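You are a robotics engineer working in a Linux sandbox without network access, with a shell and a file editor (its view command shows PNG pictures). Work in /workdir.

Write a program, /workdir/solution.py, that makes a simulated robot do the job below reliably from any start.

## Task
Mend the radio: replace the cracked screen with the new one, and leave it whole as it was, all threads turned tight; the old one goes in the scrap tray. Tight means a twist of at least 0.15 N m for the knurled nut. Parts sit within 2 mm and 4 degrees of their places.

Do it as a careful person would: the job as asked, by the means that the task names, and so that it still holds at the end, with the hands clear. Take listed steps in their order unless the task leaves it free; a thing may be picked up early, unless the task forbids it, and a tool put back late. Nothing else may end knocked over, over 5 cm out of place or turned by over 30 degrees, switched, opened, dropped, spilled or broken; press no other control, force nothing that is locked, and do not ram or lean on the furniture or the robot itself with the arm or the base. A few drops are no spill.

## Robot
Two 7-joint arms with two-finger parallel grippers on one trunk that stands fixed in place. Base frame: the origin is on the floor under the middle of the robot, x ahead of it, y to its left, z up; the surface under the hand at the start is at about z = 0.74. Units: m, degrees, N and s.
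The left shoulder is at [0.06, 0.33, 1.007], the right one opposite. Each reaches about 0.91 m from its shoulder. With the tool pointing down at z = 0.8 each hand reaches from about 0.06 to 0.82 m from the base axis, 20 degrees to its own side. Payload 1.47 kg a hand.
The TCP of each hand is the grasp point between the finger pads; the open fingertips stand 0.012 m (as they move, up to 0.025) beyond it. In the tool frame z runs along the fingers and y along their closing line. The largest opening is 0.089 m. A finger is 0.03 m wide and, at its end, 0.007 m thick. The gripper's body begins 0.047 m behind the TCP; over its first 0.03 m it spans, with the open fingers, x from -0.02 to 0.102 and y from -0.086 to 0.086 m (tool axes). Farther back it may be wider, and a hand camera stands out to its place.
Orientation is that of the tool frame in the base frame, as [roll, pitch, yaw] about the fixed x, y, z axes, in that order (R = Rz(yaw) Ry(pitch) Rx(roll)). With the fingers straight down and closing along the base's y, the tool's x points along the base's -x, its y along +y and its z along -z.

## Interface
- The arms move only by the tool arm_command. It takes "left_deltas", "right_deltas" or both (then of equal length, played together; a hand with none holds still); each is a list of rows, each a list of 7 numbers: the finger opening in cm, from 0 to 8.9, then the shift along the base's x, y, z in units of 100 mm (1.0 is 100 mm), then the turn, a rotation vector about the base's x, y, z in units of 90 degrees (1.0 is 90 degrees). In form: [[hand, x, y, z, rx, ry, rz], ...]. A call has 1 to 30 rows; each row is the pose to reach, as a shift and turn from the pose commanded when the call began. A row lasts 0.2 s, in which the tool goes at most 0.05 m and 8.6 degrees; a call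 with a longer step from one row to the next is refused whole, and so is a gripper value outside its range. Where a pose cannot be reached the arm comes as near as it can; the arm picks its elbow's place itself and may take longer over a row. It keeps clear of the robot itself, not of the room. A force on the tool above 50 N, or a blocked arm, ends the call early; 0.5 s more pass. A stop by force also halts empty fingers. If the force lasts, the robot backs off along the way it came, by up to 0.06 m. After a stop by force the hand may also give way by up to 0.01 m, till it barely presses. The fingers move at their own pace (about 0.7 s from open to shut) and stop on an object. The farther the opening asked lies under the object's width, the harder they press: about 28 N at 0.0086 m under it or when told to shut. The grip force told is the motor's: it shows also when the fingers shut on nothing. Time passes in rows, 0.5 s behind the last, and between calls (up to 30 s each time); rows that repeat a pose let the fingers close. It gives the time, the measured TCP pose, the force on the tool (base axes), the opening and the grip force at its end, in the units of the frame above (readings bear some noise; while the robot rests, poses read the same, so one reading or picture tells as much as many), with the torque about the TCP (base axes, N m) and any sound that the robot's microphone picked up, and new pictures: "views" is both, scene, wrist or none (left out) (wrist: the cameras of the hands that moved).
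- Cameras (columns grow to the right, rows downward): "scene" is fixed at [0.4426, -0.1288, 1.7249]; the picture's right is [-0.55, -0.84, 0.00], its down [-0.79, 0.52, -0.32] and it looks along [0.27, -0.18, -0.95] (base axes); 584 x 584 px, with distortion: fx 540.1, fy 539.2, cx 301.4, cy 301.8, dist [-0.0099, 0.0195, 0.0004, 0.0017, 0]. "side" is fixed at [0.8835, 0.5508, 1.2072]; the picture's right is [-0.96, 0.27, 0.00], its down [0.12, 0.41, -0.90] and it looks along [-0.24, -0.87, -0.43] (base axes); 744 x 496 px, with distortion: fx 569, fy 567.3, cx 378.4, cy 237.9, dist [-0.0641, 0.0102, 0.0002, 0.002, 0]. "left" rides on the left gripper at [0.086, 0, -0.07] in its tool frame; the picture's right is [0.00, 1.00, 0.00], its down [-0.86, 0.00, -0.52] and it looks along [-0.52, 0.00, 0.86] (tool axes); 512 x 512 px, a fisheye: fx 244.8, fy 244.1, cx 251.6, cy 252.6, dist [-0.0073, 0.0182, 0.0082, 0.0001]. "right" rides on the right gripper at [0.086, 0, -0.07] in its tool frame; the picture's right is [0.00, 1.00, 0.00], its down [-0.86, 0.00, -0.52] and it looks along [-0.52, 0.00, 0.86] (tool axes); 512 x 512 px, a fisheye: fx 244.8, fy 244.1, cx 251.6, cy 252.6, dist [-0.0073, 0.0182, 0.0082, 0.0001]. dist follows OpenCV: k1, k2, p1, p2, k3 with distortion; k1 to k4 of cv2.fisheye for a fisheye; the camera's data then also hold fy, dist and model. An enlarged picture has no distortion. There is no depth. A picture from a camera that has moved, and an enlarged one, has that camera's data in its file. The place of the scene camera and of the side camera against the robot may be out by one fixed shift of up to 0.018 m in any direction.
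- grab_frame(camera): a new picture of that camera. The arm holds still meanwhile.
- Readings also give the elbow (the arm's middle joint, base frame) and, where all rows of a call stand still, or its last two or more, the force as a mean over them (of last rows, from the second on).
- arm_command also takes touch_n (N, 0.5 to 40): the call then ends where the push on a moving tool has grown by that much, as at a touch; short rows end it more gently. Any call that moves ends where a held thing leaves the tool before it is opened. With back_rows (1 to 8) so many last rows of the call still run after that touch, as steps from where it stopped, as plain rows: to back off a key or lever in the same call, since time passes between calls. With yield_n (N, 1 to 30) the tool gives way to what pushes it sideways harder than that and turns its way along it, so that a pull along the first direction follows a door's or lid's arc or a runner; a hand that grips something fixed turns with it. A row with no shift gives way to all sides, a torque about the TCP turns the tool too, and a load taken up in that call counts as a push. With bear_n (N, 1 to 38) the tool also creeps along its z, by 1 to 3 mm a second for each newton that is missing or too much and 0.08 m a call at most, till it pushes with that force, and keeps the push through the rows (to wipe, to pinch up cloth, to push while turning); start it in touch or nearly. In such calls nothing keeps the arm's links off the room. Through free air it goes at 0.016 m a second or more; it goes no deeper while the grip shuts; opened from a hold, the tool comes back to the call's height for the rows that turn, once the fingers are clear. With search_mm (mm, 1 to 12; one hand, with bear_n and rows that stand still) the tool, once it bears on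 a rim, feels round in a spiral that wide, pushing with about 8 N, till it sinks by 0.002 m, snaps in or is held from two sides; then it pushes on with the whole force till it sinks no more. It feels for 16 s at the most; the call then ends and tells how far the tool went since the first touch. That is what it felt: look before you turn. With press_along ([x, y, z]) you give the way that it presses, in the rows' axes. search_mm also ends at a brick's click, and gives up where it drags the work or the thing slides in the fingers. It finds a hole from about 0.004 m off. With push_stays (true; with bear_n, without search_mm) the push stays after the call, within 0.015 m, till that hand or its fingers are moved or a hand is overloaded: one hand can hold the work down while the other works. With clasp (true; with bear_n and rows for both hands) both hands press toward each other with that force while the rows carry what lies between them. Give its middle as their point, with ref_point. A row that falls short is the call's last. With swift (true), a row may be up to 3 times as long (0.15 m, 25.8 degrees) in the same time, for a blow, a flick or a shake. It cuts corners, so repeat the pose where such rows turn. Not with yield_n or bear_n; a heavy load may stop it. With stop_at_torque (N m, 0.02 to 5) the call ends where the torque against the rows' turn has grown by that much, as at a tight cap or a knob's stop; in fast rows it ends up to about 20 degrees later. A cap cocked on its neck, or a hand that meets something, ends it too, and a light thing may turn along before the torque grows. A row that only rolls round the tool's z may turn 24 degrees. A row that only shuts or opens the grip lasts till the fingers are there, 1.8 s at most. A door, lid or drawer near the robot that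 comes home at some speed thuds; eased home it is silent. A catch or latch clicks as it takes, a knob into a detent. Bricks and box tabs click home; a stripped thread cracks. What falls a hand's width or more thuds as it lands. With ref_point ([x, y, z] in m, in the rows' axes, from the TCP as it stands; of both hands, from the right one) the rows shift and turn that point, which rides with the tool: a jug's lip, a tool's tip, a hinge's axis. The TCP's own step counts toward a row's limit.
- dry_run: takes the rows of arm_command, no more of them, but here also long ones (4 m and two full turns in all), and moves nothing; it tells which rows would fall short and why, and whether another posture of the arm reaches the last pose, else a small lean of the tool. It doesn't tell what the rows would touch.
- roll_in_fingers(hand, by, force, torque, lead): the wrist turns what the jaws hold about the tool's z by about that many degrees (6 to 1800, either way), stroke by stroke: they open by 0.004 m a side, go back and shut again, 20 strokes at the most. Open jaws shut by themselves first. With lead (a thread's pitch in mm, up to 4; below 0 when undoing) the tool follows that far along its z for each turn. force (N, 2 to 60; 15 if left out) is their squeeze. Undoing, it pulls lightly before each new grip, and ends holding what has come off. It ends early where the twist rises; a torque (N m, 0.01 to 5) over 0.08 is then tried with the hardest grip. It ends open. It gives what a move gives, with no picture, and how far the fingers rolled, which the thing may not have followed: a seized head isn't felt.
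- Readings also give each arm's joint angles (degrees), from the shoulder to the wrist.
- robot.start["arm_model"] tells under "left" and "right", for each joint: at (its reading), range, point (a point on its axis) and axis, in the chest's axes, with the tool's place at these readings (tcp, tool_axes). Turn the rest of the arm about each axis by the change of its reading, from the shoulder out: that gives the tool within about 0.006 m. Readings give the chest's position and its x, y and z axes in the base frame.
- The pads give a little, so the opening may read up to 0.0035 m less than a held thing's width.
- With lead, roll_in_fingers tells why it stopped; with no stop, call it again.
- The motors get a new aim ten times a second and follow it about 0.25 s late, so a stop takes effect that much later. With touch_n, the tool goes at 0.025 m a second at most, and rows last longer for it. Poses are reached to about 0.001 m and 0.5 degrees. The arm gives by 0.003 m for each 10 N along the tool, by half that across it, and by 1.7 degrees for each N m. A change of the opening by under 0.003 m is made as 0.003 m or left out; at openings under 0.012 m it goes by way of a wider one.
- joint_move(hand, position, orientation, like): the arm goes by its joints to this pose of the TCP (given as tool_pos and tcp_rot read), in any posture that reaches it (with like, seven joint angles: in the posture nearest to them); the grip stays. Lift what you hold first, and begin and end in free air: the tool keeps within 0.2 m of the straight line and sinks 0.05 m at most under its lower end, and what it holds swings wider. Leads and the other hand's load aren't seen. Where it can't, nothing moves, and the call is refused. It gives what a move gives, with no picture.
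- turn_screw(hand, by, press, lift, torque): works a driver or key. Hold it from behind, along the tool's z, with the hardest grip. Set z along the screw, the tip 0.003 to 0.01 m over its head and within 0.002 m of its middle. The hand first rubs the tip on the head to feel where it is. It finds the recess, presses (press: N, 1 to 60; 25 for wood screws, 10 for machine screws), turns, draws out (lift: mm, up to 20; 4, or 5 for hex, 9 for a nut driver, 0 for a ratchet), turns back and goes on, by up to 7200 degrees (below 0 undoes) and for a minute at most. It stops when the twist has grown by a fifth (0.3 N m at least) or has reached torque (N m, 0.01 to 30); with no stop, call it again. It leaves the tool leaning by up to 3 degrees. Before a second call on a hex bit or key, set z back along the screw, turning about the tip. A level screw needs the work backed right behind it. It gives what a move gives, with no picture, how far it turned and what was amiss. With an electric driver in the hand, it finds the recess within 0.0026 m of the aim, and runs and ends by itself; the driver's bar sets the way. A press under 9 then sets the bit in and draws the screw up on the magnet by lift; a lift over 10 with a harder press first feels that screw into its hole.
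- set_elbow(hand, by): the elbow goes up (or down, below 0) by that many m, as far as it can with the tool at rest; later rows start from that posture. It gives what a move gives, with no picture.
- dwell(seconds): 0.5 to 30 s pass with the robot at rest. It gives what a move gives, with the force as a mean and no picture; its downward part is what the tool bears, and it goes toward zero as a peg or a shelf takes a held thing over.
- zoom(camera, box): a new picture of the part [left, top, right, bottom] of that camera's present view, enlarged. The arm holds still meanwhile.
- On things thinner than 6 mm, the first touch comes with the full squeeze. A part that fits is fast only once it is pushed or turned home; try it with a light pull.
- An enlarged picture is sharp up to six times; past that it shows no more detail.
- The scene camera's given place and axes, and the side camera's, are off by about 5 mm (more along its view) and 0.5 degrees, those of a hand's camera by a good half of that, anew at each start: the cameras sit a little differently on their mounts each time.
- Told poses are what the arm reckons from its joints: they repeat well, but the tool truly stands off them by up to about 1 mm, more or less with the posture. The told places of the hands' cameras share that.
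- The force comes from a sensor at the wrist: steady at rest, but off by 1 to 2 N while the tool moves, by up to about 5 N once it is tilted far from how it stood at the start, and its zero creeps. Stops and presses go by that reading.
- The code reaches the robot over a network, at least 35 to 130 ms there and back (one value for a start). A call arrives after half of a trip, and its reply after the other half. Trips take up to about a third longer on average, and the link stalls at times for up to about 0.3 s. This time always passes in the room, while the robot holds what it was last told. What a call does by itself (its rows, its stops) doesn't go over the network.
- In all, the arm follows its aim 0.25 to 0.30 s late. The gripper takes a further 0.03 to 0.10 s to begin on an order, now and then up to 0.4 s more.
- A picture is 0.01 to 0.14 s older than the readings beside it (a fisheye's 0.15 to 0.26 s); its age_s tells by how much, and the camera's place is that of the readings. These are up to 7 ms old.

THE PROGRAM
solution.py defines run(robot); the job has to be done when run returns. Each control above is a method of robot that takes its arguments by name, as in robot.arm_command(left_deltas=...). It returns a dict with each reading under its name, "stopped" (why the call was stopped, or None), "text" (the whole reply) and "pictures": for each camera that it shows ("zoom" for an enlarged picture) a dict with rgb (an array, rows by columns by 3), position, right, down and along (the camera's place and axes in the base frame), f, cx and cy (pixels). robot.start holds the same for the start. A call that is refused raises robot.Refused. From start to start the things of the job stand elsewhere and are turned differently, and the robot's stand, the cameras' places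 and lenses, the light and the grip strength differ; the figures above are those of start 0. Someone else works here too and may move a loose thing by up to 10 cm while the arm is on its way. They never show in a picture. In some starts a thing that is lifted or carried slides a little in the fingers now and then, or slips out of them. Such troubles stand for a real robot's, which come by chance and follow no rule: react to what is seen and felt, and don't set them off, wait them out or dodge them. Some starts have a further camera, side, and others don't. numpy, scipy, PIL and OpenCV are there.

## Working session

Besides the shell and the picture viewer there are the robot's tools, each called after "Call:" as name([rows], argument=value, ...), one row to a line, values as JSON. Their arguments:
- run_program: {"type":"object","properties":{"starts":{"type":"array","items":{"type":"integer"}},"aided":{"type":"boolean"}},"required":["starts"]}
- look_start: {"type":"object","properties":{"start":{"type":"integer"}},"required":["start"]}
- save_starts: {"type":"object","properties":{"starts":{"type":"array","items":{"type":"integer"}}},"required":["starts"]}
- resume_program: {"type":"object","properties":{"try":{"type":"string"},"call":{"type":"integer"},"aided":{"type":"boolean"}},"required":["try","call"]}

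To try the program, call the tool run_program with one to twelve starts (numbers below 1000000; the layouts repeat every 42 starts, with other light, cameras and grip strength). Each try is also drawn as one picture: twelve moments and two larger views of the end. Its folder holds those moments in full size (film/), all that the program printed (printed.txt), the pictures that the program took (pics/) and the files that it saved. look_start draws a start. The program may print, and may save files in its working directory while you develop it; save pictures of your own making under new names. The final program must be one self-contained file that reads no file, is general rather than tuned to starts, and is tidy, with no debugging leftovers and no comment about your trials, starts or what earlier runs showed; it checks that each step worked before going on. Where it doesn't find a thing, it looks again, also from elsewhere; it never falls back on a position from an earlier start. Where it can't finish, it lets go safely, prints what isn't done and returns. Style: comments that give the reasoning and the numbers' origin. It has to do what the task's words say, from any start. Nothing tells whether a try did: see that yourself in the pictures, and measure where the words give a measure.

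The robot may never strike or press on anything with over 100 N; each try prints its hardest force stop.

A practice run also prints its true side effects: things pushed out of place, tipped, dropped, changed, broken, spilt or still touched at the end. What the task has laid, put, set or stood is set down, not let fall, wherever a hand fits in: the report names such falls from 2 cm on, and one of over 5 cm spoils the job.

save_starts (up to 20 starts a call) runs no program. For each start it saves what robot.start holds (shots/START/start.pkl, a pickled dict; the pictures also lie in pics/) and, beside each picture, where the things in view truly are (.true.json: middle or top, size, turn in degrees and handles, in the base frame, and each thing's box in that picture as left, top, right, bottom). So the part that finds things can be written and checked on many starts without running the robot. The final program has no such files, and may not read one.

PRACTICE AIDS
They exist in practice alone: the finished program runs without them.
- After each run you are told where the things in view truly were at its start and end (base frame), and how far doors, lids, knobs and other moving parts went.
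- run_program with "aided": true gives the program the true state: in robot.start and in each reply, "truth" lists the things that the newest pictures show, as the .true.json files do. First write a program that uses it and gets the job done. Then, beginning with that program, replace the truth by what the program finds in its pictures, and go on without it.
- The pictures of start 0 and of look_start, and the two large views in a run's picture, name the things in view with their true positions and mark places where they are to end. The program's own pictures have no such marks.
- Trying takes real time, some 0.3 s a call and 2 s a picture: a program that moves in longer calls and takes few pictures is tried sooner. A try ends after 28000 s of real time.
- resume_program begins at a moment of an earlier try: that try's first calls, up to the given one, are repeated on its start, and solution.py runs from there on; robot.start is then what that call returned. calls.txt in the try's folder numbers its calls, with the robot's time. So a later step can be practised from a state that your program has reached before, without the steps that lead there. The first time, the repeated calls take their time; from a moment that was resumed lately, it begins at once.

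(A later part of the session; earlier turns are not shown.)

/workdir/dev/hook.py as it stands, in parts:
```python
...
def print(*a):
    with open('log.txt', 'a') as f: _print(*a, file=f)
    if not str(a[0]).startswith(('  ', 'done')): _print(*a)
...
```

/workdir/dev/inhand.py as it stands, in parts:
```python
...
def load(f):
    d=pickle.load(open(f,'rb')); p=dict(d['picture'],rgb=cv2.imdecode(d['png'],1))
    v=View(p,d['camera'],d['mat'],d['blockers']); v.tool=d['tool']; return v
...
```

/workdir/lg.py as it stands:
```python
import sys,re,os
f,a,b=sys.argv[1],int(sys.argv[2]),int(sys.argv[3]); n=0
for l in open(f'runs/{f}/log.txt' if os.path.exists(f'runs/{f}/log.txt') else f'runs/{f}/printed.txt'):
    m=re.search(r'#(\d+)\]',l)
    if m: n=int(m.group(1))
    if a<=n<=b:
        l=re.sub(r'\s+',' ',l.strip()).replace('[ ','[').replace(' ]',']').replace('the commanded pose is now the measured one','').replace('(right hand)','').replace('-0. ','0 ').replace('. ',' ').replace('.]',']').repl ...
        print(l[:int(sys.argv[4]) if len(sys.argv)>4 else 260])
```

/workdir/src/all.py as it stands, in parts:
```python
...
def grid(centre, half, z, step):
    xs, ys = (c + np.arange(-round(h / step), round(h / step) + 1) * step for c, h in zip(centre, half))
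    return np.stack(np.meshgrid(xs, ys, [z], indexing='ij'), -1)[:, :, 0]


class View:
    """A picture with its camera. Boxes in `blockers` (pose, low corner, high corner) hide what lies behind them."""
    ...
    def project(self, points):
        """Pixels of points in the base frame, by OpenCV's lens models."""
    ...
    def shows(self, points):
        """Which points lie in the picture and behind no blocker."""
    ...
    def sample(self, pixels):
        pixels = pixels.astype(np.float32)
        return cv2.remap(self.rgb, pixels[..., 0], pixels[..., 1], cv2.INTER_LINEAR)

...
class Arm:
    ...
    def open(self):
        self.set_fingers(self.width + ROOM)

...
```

```bash
cd /workdir && cat mont.py | head -30; python lg.py 032_start132 545 662 200 | grep -v 'recog\|cand' | grep -i 'PLATE\|TOUCH\|step\|spot' | cut -c1-200 | awk 'NR>=1' | tail -52; python - <<'E'
import cv2,numpy as np
ims=[cv2.resize(cv2.imread(f'/workdir/runs/032_start132/f{n:04d}.jpg'),(512,512)) for n in (413,478,486,488,497,543)]
cv2.imwrite('/workdir/v/a.png',np.vstack([np.hstack(ims[:3]),np.hstack(ims[3:])]))
E
```

```text
import sys,cv2,numpy as np,glob
def mont(files,out='v/m.png',cols=3,size=512):
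    ims=[]
    for f in files:
        i=cv2.imread(f)
        k=size/max(i.shape[:2]); i=cv2.resize(i,None,fx=k,fy=k,interpolation=cv2.INTER_AREA if k<1 else cv2.INTER_CUBIC)
        i=cv2.copyMakeBorder(i,0,size-i.shape[0],0,size-i.shape[1],0)
        cv2.putText(i,f.split('/')[-1][:-4],(5,20),0,.6,(0,255,255),2); ims.append(i)
    while len(ims)%cols: ims.append(ims[0]*0)
    cv2.imwrite(out,np.vstack([np.hstack(ims[j:j+cols]) for j in range(0,len(ims),cols)]))
if __name__=='__main__':
    mont(sys.argv[3:],cols=int(sys.argv[1]),size=int(sys.argv[2]))
[1017.2 #545] r move 7 [0 0.02 0.02 -33.06 -0.05 0.07 -0.04] {touch_n: 4} -> [574.3 -174.5 842] [179.7 -0.3 147.7] F [0.1 -0.1 0.1] Mz 0.01 w 0.0139 g 27.6 j -6 23 25 -122 | stopped in row 7 : TOUCH
[1018.3 #546] r move 3 [0 0.01 0.01 -10.32 -0.05 0.07 -0.04] {touch_n: 4} -> [574.2 -174.4 842] [179.7 -0.4 147.7] F [-0.3 -0.3 0.7] Mz 0.01 w 0.0139 g 27.7 j -6 23 25 -122 | stopped in row 3 : TOUCH
fit the face plate: the face plate does not go into its seat
[1019.2 #547] spot face plate (415.0 150.0 740.0 | 0.0 0.0 0.0)
[1024.5 #550] askew PLATE measure_hold<set_down (415.1 150.2 812.3 | 0.4 -0.2 -122.3) d (-0.3 0.2 -3.9 | 0.5 -0.1 0.0) q 0.74 pic 550
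[1030.9 #553] r move 13 [0 0.01 -0.06 -63.97 0 -0.01 -0.01] {touch_n: 4} -> [419.6 147.7 804.6] [179.9 -1.0 147.7] F [-0.3 0.0 -0.7] Mz 0.01 w 0.0139 g 28.1 j 28 39 29 -81 |
[1033.3 #554] r move 11 [0 0 0 -20 0 0 -0] {touch_n: 2.5} -> [419.6 147.8 792.7] [179.9 -0.9 147.7] F [-0.3 0.1 0.2] Mz 0.08 w 0.0139 g 27.5 j 28 40 29 -80 | stopped in row 9 : TOUCH
[1034.5 #555] r move 5 [0 0 0 -8 0 0 -0] {touch_n: 2.5} -> [419.8 147.8 792.8] [179.9 -1.0 147.7] F [-0.1 -0.3 -0.6] Mz 0.02 w 0.0139 g 27.8 j 28 40 29 -80 | stopped in row 3 : TOUCH
[1048.4 #563] fit PLATE confirm<pick (415.9 150.9 740.0 | 0.0 0.0 -122.4) d (-0.4 -0.1 -0.1 | 0.0 0.0 0.0) q 0.76 pic 563
[1053.3 #565] r move 13 [3.1 -0.09 -0.01 -60.03 -0.07 -0.06 0.01] {touch_n: 5} -> [419.3 149.2 784] [179.9 -0.2 -32.4] F [-0.2 0.0 -0.1] Mz 0.01 w 0.0313 g 0.0 j 48 37 5 88 |
[1057.2 #568] askew PLATE measure_hold<pick (415.3 151.2 815.6 | 0.0 0.0 -122.4) d (-0.3 -0.3 0.1 | 0.0 0.0 -0.0) q 0.71 pic 568
[1064.1 #572] askew PLATE measure_hold<insert (568.8 -172.5 816.1 | -0.0 0.1 -122.4) d (0.0 0.1 -0.1 | -0.0 0.0 0.0) q 0.72 pic 572
[1068.5 #574] r move 7 [0 0.07 0.17 -33.59 0 0 -0.02] {touch_n: 4} -> [572.7 -174.5 837.1] [179.8 -0.2 -32.4] F [-0.6 -0.5 1.1] Mz -0.01 w 0.0139 g 27.7 j 20 21 -4 48 | stopped in row 7 : TOUCH
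[1069.5 #575] r move 3 [0 0.02 0.05 -10.64 0 0 -0.02] {touch_n: 4} -> [572.9 -174.5 837.1] [179.8 -0.2 -32.4] F [-0.3 -0.2 0.1] Mz 0.0 w 0.0139 g 28.4 j 20 21 -4 48 | stopped in row 3 : TOUCH
[1075.9 #581] askew PLATE measure_hold<insert (567.8 -171.4 816.1 | -0.0 0.1 -122.4) d (0.0 0.0 0.0 | -0.0 0.0 -0.0) q 0.70 pic 581
[1080.2 #583] r move 7 [0 0.07 -0.01 -33.28 0 0 -0.01] {touch_n: 4} -> [571.3 -173.9 837] [179.9 -0.2 -32.4] F [0.0 -0.3 0.5] Mz 0.01 w 0.0139 g 27.7 j 20 21 -3 48 | stopped in row 7 : TOUCH
[1081.3 #584] r move 3 [0 0.02 0 -10.28 0 0 -0.01] {touch_n: 4} -> [571.6 -173.8 837] [179.9 -0.2 -32.4] F [0.1 -0.5 0.3] Mz 0.02 w 0.0139 g 27.8 j 20 21 -3 48 | stopped in row 3 : TOUCH
[1087.6 #590] askew PLATE measure_hold<insert (569.7 -172.6 815.8 | 0.3 -0.1 -122.5) d (0.0 0.0 0.0 | -0.0 0.0 -0.0) q 0.69 pic 590
[1091.8 #592] r move 7 [0 -0.03 0.05 -33.59 -0.04 -0.01 0.02] {touch_n: 4} -> [573.3 -174.5 837.1] [179.9 -0.1 -32.5] F [0.2 -0.2 0.4] Mz 0.01 w 0.0139 g 27.4 j 20 21 -3 48 | stopped in row 7 : TOUCH
[1092.9 #593] r move 3 [0 -0.01 0.02 -10.68 -0.04 -0.01 0.02] {touch_n: 4} -> [573 -174.8 837.1] [179.9 -0.1 -32.4] F [-0.1 -0.1 -0.1] Mz 0.02 w 0.0139 g 27.2 j 20 21 -3 48 | stopped in row 3 : TOUCH
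[1099.2 #599] askew PLATE measure_hold<insert (567.8 -173.0 815.5 | 0.0 0.0 -122.5) d (-0.0 0.2 0.0 | 0.0 0.0 0.0) q 0.73 pic 599
[1103.5 #601] r move 7 [0 0.06 0.2 -33.24 0 0 0.02] {touch_n: 4} -> [572.1 -174 837.1] [179.8 -0.2 -32.5] F [-0.2 -0.1 0.6] Mz 0.03 w 0.0139 g 28.2 j 20 21 -3 48 | stopped in row 7 : TOUCH
[1104.6 #602] r move 3 [0 0.02 0.06 -10.52 0 0 0.02] {touch_n: 4} -> [571.9 -174.1 837.1] [179.8 -0.2 -32.5] F [0.0 -0.3 0.1] Mz 0.0 w 0.0139 g 27.6 j 20 21 -3 48 | stopped in row 3 : TOUCH
[1110.7 #608] askew PLATE measure_hold<insert (569.0 -171.0 816.0 | 0.0 0.0 -122.5) d (-0.1 0.0 0.0 | 0.0 0.0 0.0) q 0.73 pic 608
[1114.8 #610] r move 7 [0 -0.11 0.03 -33.46 0 0 0.02] {touch_n: 4} -> [572.5 -172.8 837] [179.8 -0.2 -32.5] F [0.0 0.0 0.0] Mz 0.01 w 0.0139 g 28.0 j 20 21 -3 48 | stopped in row 7 : TOUCH
[1116.0 #611] r move 3 [0 -0.03 0.01 -10.54 0 0 0.02] {touch_n: 4} -> [572.3 -172.9 837] [179.8 -0.2 -32.5] F [-0.6 -0.2 0.7] Mz 0.01 w 0.0139 g 27.6 j 20 21 -3 48 | stopped in row 3 : TOUCH
[1122.3 #617] askew PLATE measure_hold<insert (568.6 -172.9 816.1 | 0.0 0.0 -122.5) d (0.0 -0.0 0.0 | 0.0 0.0 0.0) q 0.73 pic 617
[1126.5 #619] r move 7 [0 0.07 -0.03 -33.55 0 0 0.04] {touch_n: 4} -> [572.2 -175.1 836.9] [179.8 -0.2 -32.0] F [0.2 -0.2 0.2] Mz 0.03 w 0.0139 g 28.0 j 19 21 -2 48 | stopped in row 7 : TOUCH
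[1127.6 #620] r move 3 [0 0.02 -0.01 -10.5 0 0 0.04] {touch_n: 4} -> [572.4 -175 836.9] [179.8 -0.2 -32.0] F [-0.1 0.1 0.4] Mz 0.04 w 0.0139 g 28.0 j 19 21 -2 48 | stopped in row 3 : TOUCH
[1134.1 #626] askew PLATE measure_hold<insert (569.8 -171.7 815.9 | 0.0 0.0 -122.0) d (-0.1 -0.0 0.0 | 0.0 0.0 -0.0) q 0.72 pic 626
[1138.4 #628] r move 7 [0 0 0.04 -33.22 0 0 0.02] {touch_n: 4} -> [573.1 -173.7 837.1] [179.8 -0.2 -32.5] F [-0.2 0.2 0.6] Mz 0.03 w 0.0139 g 27.9 j 19 21 -2 48 | stopped in row 7 : TOUCH
[1139.5 #629] r move 3 [0 0 0.01 -10.56 0 0 0.02] {touch_n: 4} -> [573.3 -173.3 837.1] [179.8 -0.2 -32.4] F [0.3 0.2 0.8] Mz 0.04 w 0.0139 g 27.5 j 19 21 -2 48 | stopped in row 3 : TOUCH
fit the face plate: the face plate does not go into its seat
[1140.4 #630] spot face plate (665.0 -410.0 740.0 | 0.0 0.0 0.0)
[1144.8 #633] askew PLATE measure_hold<set_down (664.6 -410.0 816.1 | -0.0 -0.1 -122.5) d (-0.1 -0.3 0.1 | 0.0 0.0 0.1) q 0.69 pic 633
[1150.3 #635] r move 13 [0 0.11 -0.04 -64.03 0.03 -0.02 -0.02] {touch_n: 4} -> [668.6 -412 795.6] [179.8 -0.2 -32.5] F [-0.2 -0.2 -1.1] Mz 0.02 w 0.0139 g 28.4 j -1 39 -7 21 |
[1152.7 #636] r move 11 [0 0 0 -20 0 0 -0] {touch_n: 2.5} -> [669 -412 783.7] [179.8 -0.1 -32.5] F [0.1 -0.5 -0.1] Mz -0.02 w 0.0139 g 27.5 j -1 40 -7 21 | stopped in row 9 : TOUCH
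[1153.8 #637] r move 4 [0 0 0 -7.89 0 0 -0] {touch_n: 2.5} -> [668.9 -411.7 783.7] [179.8 -0.2 -32.4] F [-0.2 -0.2 0.1] Mz -0.03 w 0.0139 g 27.8 j -1 40 -7 21 | stopped in row 3 : TOUCH
[1165.2 #645] fit PLATE confirm<pick (665.1 -409.8 739.8 | 0.0 0.0 57.6) d (-0.2 0.3 -0.6 | 0.0 0.0 -0.0) q 1.00 pic 645
[1170.2 #647] r move 13 [3.1 -0.16 0.1 -60.06 0.05 -0.03 0.05] {touch_n: 5} -> [661.2 -407.2 783.4] [179.8 0.0 -32.6] F [0.2 0.3 0.4] Mz 0.03 w 0.0313 g 0.0 j 0 39 -8 21 |
[1174.1 #650] askew PLATE measure_hold<pick (665.0 -409.6 815.9 | -0.1 0.0 57.6) d (0.3 0.3 -0.3 | 0.0 0.0 -0.0) q 0.97 pic 650
[1183.0 #655] askew PLATE measure_hold<insert (567.8 -173.0 816.0 | 0.1 -0.0 -122.8) d (0.1 -0.2 0.0 | 0.0 0.0 -0.1) q 1.00 pic 655
[1186.7 #657] r move 7 [0 -0.12 -0.14 -34.02 0.02 0.03 -0.04] {touch_n: 4} -> [571.9 -174.5 825.6] [-179.7 -0.1 147.7] F [-0.2 0.0 -0.5] Mz 0.02 w 0.0139 g 27.6 j -9 25 28 -119 |
[1189.3 #658] r move 13 [0 0 0 -25 0 0 0] {touch_n: 3} -> [572.4 -174.8 809.9] [-179.8 -0.1 147.7] F [-0.4 0.0 -0.5] Mz 0.03 w 0.0139 g 27.6 j -9 27 27 -118 | stopped in row 10 : TOUCH
[1190.5 #659] r move 5 [0 0 0 -8.95 0 0 0] {touch_n: 3} -> [572.7 -174.6 809.9] [-179.8 -0.1 147.7] F [-0.9 -0.2 2.2] Mz 0.07 w 0.0139 g 27.6 j -8 27 27 -118 | stopped in row 3 : TOUCH
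[1192.9 #662] askew PLATE confirm<install (568.4 -172.5 765.6 | 0.0 0.0 -122.3) d (-0.2 -0.0 0.6 | 0.0 0.0 0.1) q 1.00 pic 662
done: fit the face plate
[1192.9 #662] step screw the left nut on tight
```

View /workdir/v/a.png

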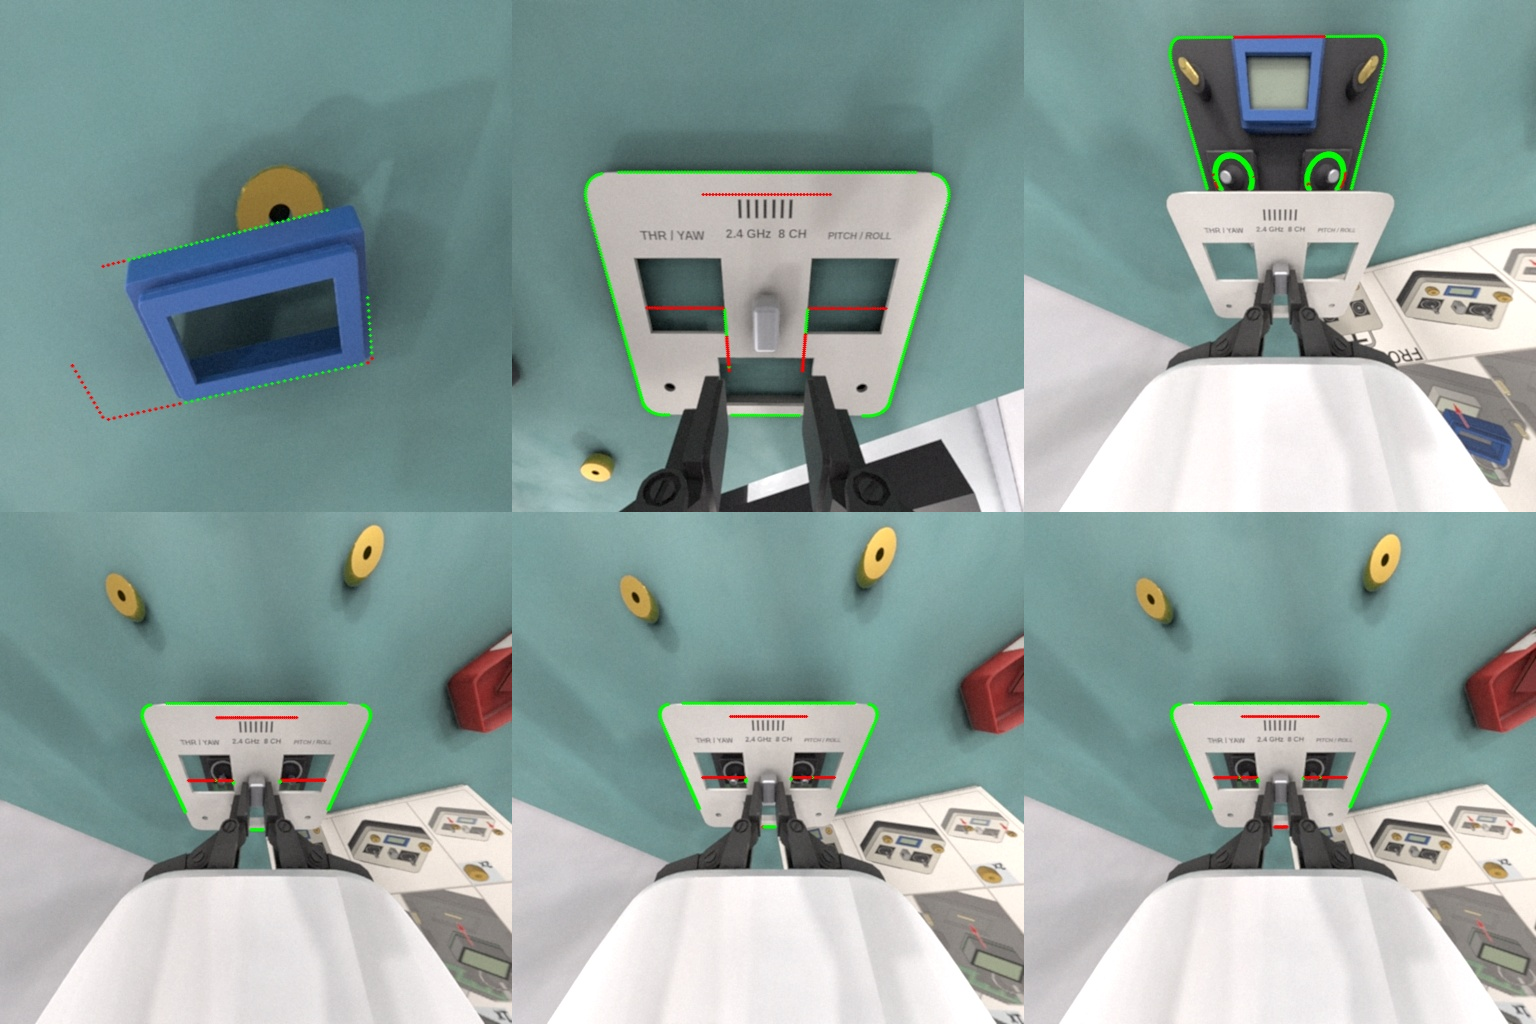

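```bash
cd /workdir && python lg.py 032_start132 157 182 200 | grep 'PLATE' | cut -c1-200;  python lg.py 032_start132 473 477 200 | grep 'PLATE'; python lg.py 032_start132 556 563 200 | grep 'PLATE';  python lg.py 032_start132 638 645 200 | grep 'PLATE'; cat dev/inhand.py | head -30; cat dev/q2.py
```

```text
[279.5 #162] recog PLATE ranked<level_fits (530.5 -238.1 753.2 | 0.0 0.0 -120.9) d (6.2 5.6 13.2 | 0.0 0.0 1.5) q 0.40 pic 162
[279.5 #162] recog PLATE ranked<level_fits (530.2 -237.8 753.6 | 0.0 0.0 59.9) d (6.1 5.2 -2.4 | 0.0 0.0 -177.7) q 0.47 pic 162
[279.5 #162] recog PLATE ranked<level_fits (530.4 -237.9 753.8 | 0.0 0.0 59.3) d (6.1 5.4 -12.2 | 0.0 0.0 -178.2) q 0.46 pic 162
[279.5 #162] recog PLATE ranked<level_fits (530.4 -237.9 753.8 | 0.0 0.0 59.3) d (6.1 5.4 -12.2 | 0.0 0.0 -178.2) q 0.46 pic 162
[279.5 #162] recog PLATE ranked<level_fits (534.2 -227.3 771.2 | 0.0 0.0 -120.7) d (-5.0 2.9 -10.8 | 0.0 0.0 1.7) q 0.38 pic 162
[279.5 #162] recog PLATE ranked<level_fits (526.5 -240.4 780.9 | 0.0 0.0 -119.7) d (10.3 3.4 -15.1 | 0.0 0.0 2.7) q 0.36 pic 162
[279.5 #162] askew PLATE ranked<sight (528.6 -237.6 768.0 | -0.5 -11.8 60.4) d (-0.6 1.5 14.4 | -0.5 -11.8 0.5) q 0.79 pic 162
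[279.5 #162] askew PLATE ranked<sight (528.6 -237.6 768.0 | -0.5 -11.8 60.4) d (-0.7 1.7 14.2 | -0.5 -11.8 1.1) q 0.79 pic 162
[279.5 #162] askew PLATE ranked<sight (528.6 -237.6 768.0 | -0.5 -11.8 60.4) d (-0.7 1.7 14.2 | -0.5 -11.8 1.1) q 0.79 pic 162
[290.6 #164] askew PLATE confirm<pick (528.5 -237.3 768.0 | -0.5 -11.8 60.3) d (0.2 0.3 -0.1 | -0.0 0.0 -0.1) q 0.75 pic 164
[298.1 #169] askew PLATE measure_hold<pick (528.7 -237.8 816.2 | -0.6 -11.8 60.4) d (0.1 0.0 -0.3 | 0.0 0.0 0.0) q 0.74 pic 169
[301.6 #171] askew PLATE measure_hold<set_down (425.4 -384.0 816.2 | -0.1 -0.3 60.4) d (-0.0 0.1 0.1 | 0.0 0.0 0.0) q 0.66 pic 171
[314.3 #179] recog PLATE ranked<level_fits (425.2 -385.5 740.4 | 0.0 0.0 60.3) d (-0.3 -0.4 0.4 | 0.0 0.0 -0.1) q 0.85 pic 179
[315.9 #181] recog PLATE ranked<level_fits (425.3 -385.0 740.1 | 0.0 0.0 60.3) d (0.4 0.1 0.1 | 0.0 0.0 0.0) q 0.84 pic 181
[923.1 #476] recog PLATE ranked<level_fits (425.0 -385.3 740.3 | 0.0 0.0 60.3) d (-0.4 0.2 0.3 | 0.0 0.0 -0.0) q 0.86 pic 476
[1044.8 #561] recog PLATE ranked<level_fits (415.7 150.5 740.1 | 0.0 0.0 -122.4) d (-0.8 0.3 0.1 | 0.0 0.0 -0.1) q 0.82 pic 561
[1048.4 #563] fit PLATE confirm<pick (415.9 150.9 740.0 | 0.0 0.0 -122.4) d (-0.4 -0.1 -0.1 | 0.0 0.0 0.0) q 0.76 pic 563
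[1162.2 #643] recog PLATE ranked<level_fits (665.4 -409.8 740.4 | 0.0 0.0 57.6) d (-0.4 0.2 0.4 | 0.0 0.0 -179.9) q 1.00 pic 643
[1165.2 #645] fit PLATE confirm<pick (665.1 -409.8 739.8 | 0.0 0.0 57.6) d (-0.2 0.3 -0.6 | 0.0 0.0 -0.0) q 1.00 pic 645
import sys,re,pickle,glob; sys.path[:0]=['/workdir/src']
import numpy as np, cv2
import a_vision as S
from a_vision import *
np.set_printoptions(precision=2,suppress=True,linewidth=200)
def load(f):
    d=pickle.load(open(f,'rb')); p=dict(d['picture'],rgb=cv2.imdecode(d['png'],1))
    v=View(p,d['camera'],d['mat'],d['blockers']); v.tool=d['tool']; return v
def P(s):
    a=[float(x) for x in s.replace('|','').split()]; return pose(*np.array(a[:3])/1000,a[5],a[4],a[3])
if __name__=='__main__':
  for run in sorted(glob.glob('runs/020_*')):
    seen=set()
    for l in open(run+'/printed.txt'):
        m=re.search(r'fit (\w+) take_hold \(([^)]*)\) d \(([^)]*)\) q (\S+) pic (\d+)',l)
        if not m or m[5] in seen: continue
        seen.add(m[5]); v=load(f'{run}/v{int(m[5]):04d}.pkl'); T0=P(m[2])@inv(P(m[3])); sh=getattr(S,m[1])
        out=[]
        shapes=[sh] if m[1]!='NUT' else [Shape((24.5,24.5,14),'brass',0,1,[ring(D,14,BRASS,bare=True),ring(h,14,BRASS,hole=True)]) for D,h in ((24,6.6),(23.8,6.6),(23.6,6.6))]
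        for s in shapes:
            T,q=fit(v,s,T0,(4,4,4,0,0,4),(3,2,1,.6)); out.append('%s q%.2f'%(((T-T0)[:3,3]@v.tool[:3,:3]*1000*[1,1,-1]),q))
        print(run[-7:],m[1],m[5],'  '.join(out))
def quarter(job, part, dims, n, where):
    arm = job.use(job.right)
    a, w, h = dims
    job.find(part)
    T = pose(*where, TABLE); T = T @ pose(yaw=arm.outward(T))
    yaw = 0 if part in job.nuts else 90
    grasp = min((part.grasp(y, 0) for y in (yaw, yaw + 180)), key=lambda g: abs(wrap(yaw_of(part.pose @ g) - arm.outward(part.pose))))
    job.pick(arm, part, grasp)
    job.set_down(arm, T @ pose(yaw=-yaw_of(grasp)))
    a, w, h = a * MM, w * MM, h * MM
    for k in range(n):
        arm.open_for(w)
        tool = T @ hand(a / 2 - 4.5 * MM, 0, 13.5 * MM, 0, 50) @ pose(z=-TIP)
        arm.go(arm.above(tool))
        arm.lower(tool, 5, 5 * MM)
        arm.set_fingers(0.0)
        held = inv(arm.tool) @ T
        arm.rise(0.04, step=0.01)
        end = T @ pose(z=a / 2) @ pose(pitch=85) @ pose(z=-h / 2) @ inv(held)
        arm.move(moved(end, 0.04 * UP), step=0.01)
        arm.feel_down(end, 12 * MM, 2.5)
        arm.open()
        arm.move(arm.above(arm.aim), step=0.02)
        a, h = h, a
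    part.lost = True

def body(job):
    for part, dims, n in ((job.nuts[0], (24.3, 24.3, 14), 2), (job.new, (32, 52, 19), 1), (job.frame, (45, 65, 17.5), 2), (job.nuts[1], (24.3, 24.3, 14), 1)):
        job.find(part); home = level(part.pose, TABLE)
        quarter(job, part, dims, n, (0.43, 0.04))
        print('TUMBLED', part.name, n, _S['n'])
        print('RESULT', job.attempt('rescue ' + part.name, job.recover), _S['n'], _show(part.pose), part.tumbled, part.lost)
        if part.lost: return
        job.find(part)
        job.set_down(job.pick_anyhow(part), home)
```

```bash
cd /workdir && python - <<'E'
import json,glob,numpy as np,collections,pickle,sys
sys.path[:0]=['/workdir/src']
import all as S
d=collections.defaultdict(list)
for f in glob.glob('shots/*/pics/000_*.true.json'):
    for x in json.load(open(f))['things']:
        d[x['name']].append(x['centre'])
for k,v in d.items():
    v=np.array(v); print(k,len(v),v.min(0),v.max(0))
import cv2
tiles=[]
for n in sorted(int(p.split('/')[1]) for p in glob.glob('shots/*/start.pkl'))[:42]:
    st=pickle.load(open(f'shots/{n}/start.pkl','rb'))
    v=S.View(st['pictures']['scene'])
    g=S.grid((0.6,-0.1),(0.5,0.9),S.TABLE,0.005)
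    im=(v.sample(v.project(g))*v.shows(g)[...,None]).astype(np.uint8)[::-1,::-1,::-1].copy()
    for y in (-0.6,-0.75,0.45): cv2.line(im,(int((0.8-y)/.005),0),(int((0.8-y)/.005),200),(0,255,255))
    cv2.putText(im,str(n),(3,15),0,.5,(0,0,255),2)
    tiles.append(cv2.resize(im,None,fx=.75,fy=.75,interpolation=cv2.INTER_AREA))
cv2.imwrite('v/a.png',np.vstack([np.hstack(tiles[i:i+6]) for i in range(0,42,6)]))
E
```

```text
Traceback (most recent call last):
  File "<stdin>", line 7, in <module>
KeyError: 'centre'
```

View /workdir/v/a.png

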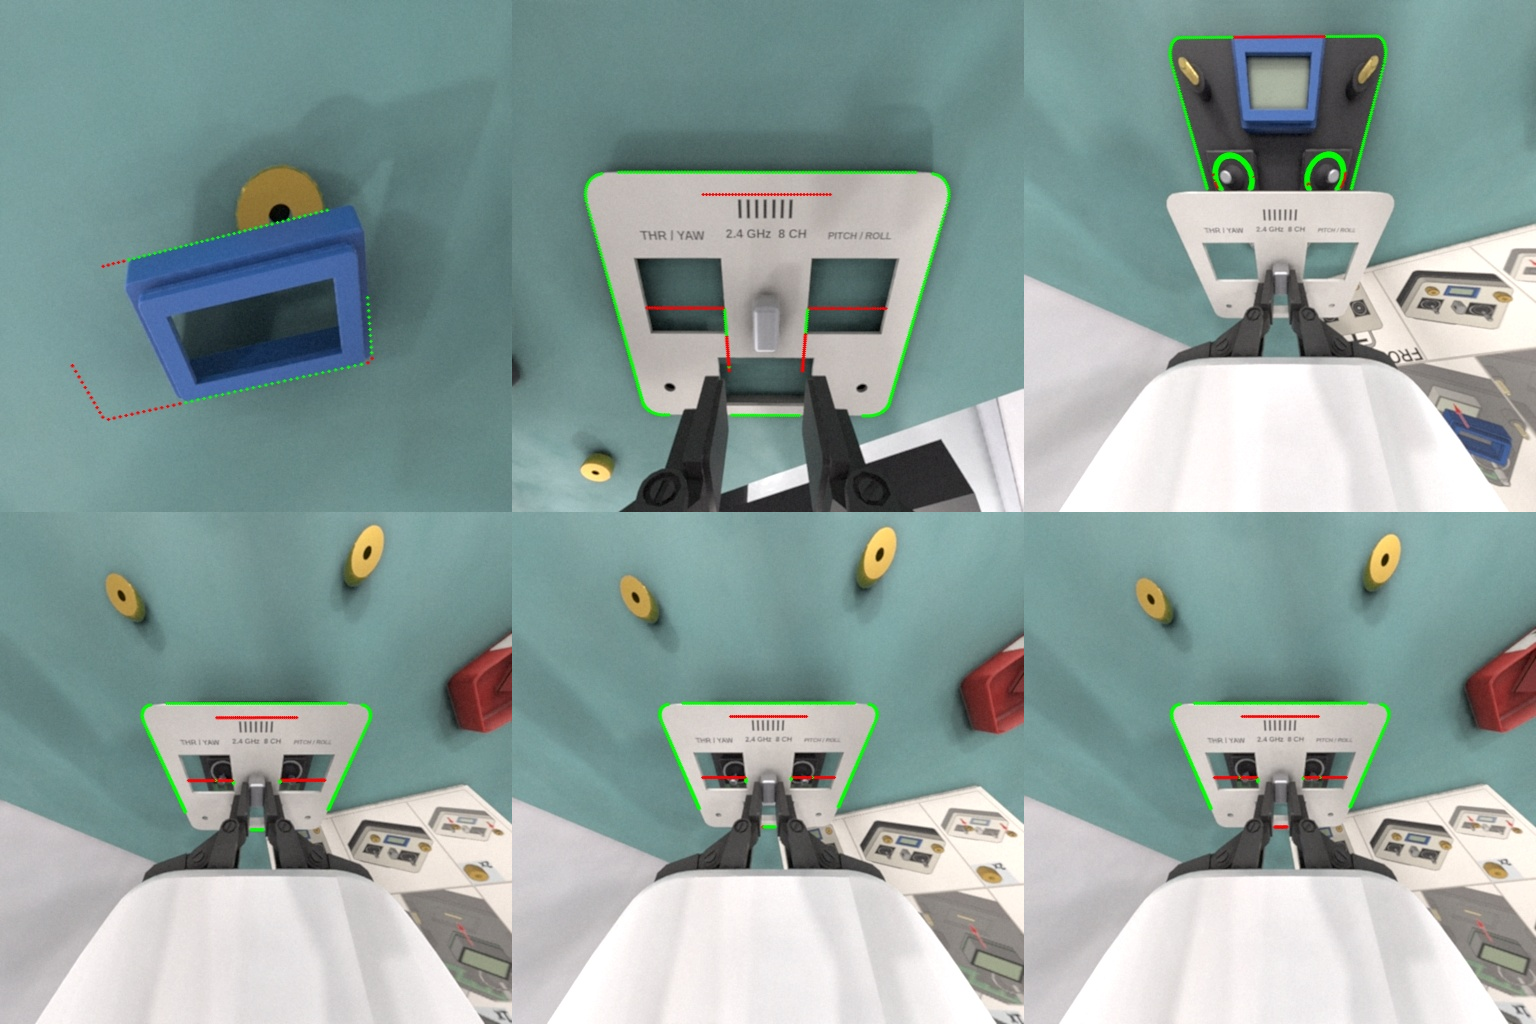

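```bash
cd /workdir && python - <<'E'
import json,glob,numpy as np,collections,pickle,sys
sys.path[:0]=['/workdir/src']
import all as S
d=collections.defaultdict(list)
for f in glob.glob('shots/*/pics/000_*.true.json'):
    for x in json.load(open(f))['things']:
        c=x.get('centre') or x.get('top')
        if c: d[x['name']].append(c)
        else: print(x) if len(d['?'])==0 else 0; d['?'].append([0,0,0])
for k,v in d.items():
    v=np.array(v); print(k,len(v),v.min(0),v.max(0))
import cv2
tiles=[]
for n in sorted(int(p.split('/')[1]) for p in glob.glob('shots/*/start.pkl'))[:42]:
    st=pickle.load(open(f'shots/{n}/start.pkl','rb'))
    v=S.View(st['pictures']['scene'])
    g=S.grid((0.6,-0.1),(0.5,0.9),S.TABLE,0.005)
    im=(v.sample(v.project(g))*v.shows(g)[...,None]).astype(np.uint8)[::-1,::-1,::-1].copy()
    for y in (-0.6,-0.75,0.45): cv2.line(im,(int((0.8-y)/.005),0),(int((0.8-y)/.005),200),(0,255,255))
    cv2.putText(im,str(n),(3,15),0,.5,(0,0,255),2)
    tiles.append(cv2.resize(im,None,fx=.75,fy=.75,interpolation=cv2.INTER_AREA))
cv2.imwrite('v/b.png',np.vstack([np.hstack(tiles[i:i+6]) for i in range(0,42,6)]))
E
```

```text
radio body 184 [ 0.398 -0.43   0.773] [ 0.786 -0.057  0.773]
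new screen 184 [ 0.392 -0.259  0.749] [0.809 0.135 0.749]
screen frame 184 [ 0.334 -0.486  0.775] [ 0.72  -0.036  0.775]
face plate 184 [ 0.378 -0.446  0.783] [ 0.766 -0.053  0.783]
knurled nut 368 [ 0.314 -0.521  0.789] [0.738 0.021 0.789]
cracked screen 184 [ 0.334 -0.486  0.77 ] [ 0.72  -0.036  0.77 ]
scrap 184 [ 0.351 -0.144  0.744] [0.866 0.302 0.744]
scrap tray 148 [ 0.351 -0.144  0.752] [0.866 0.302 0.752]
```

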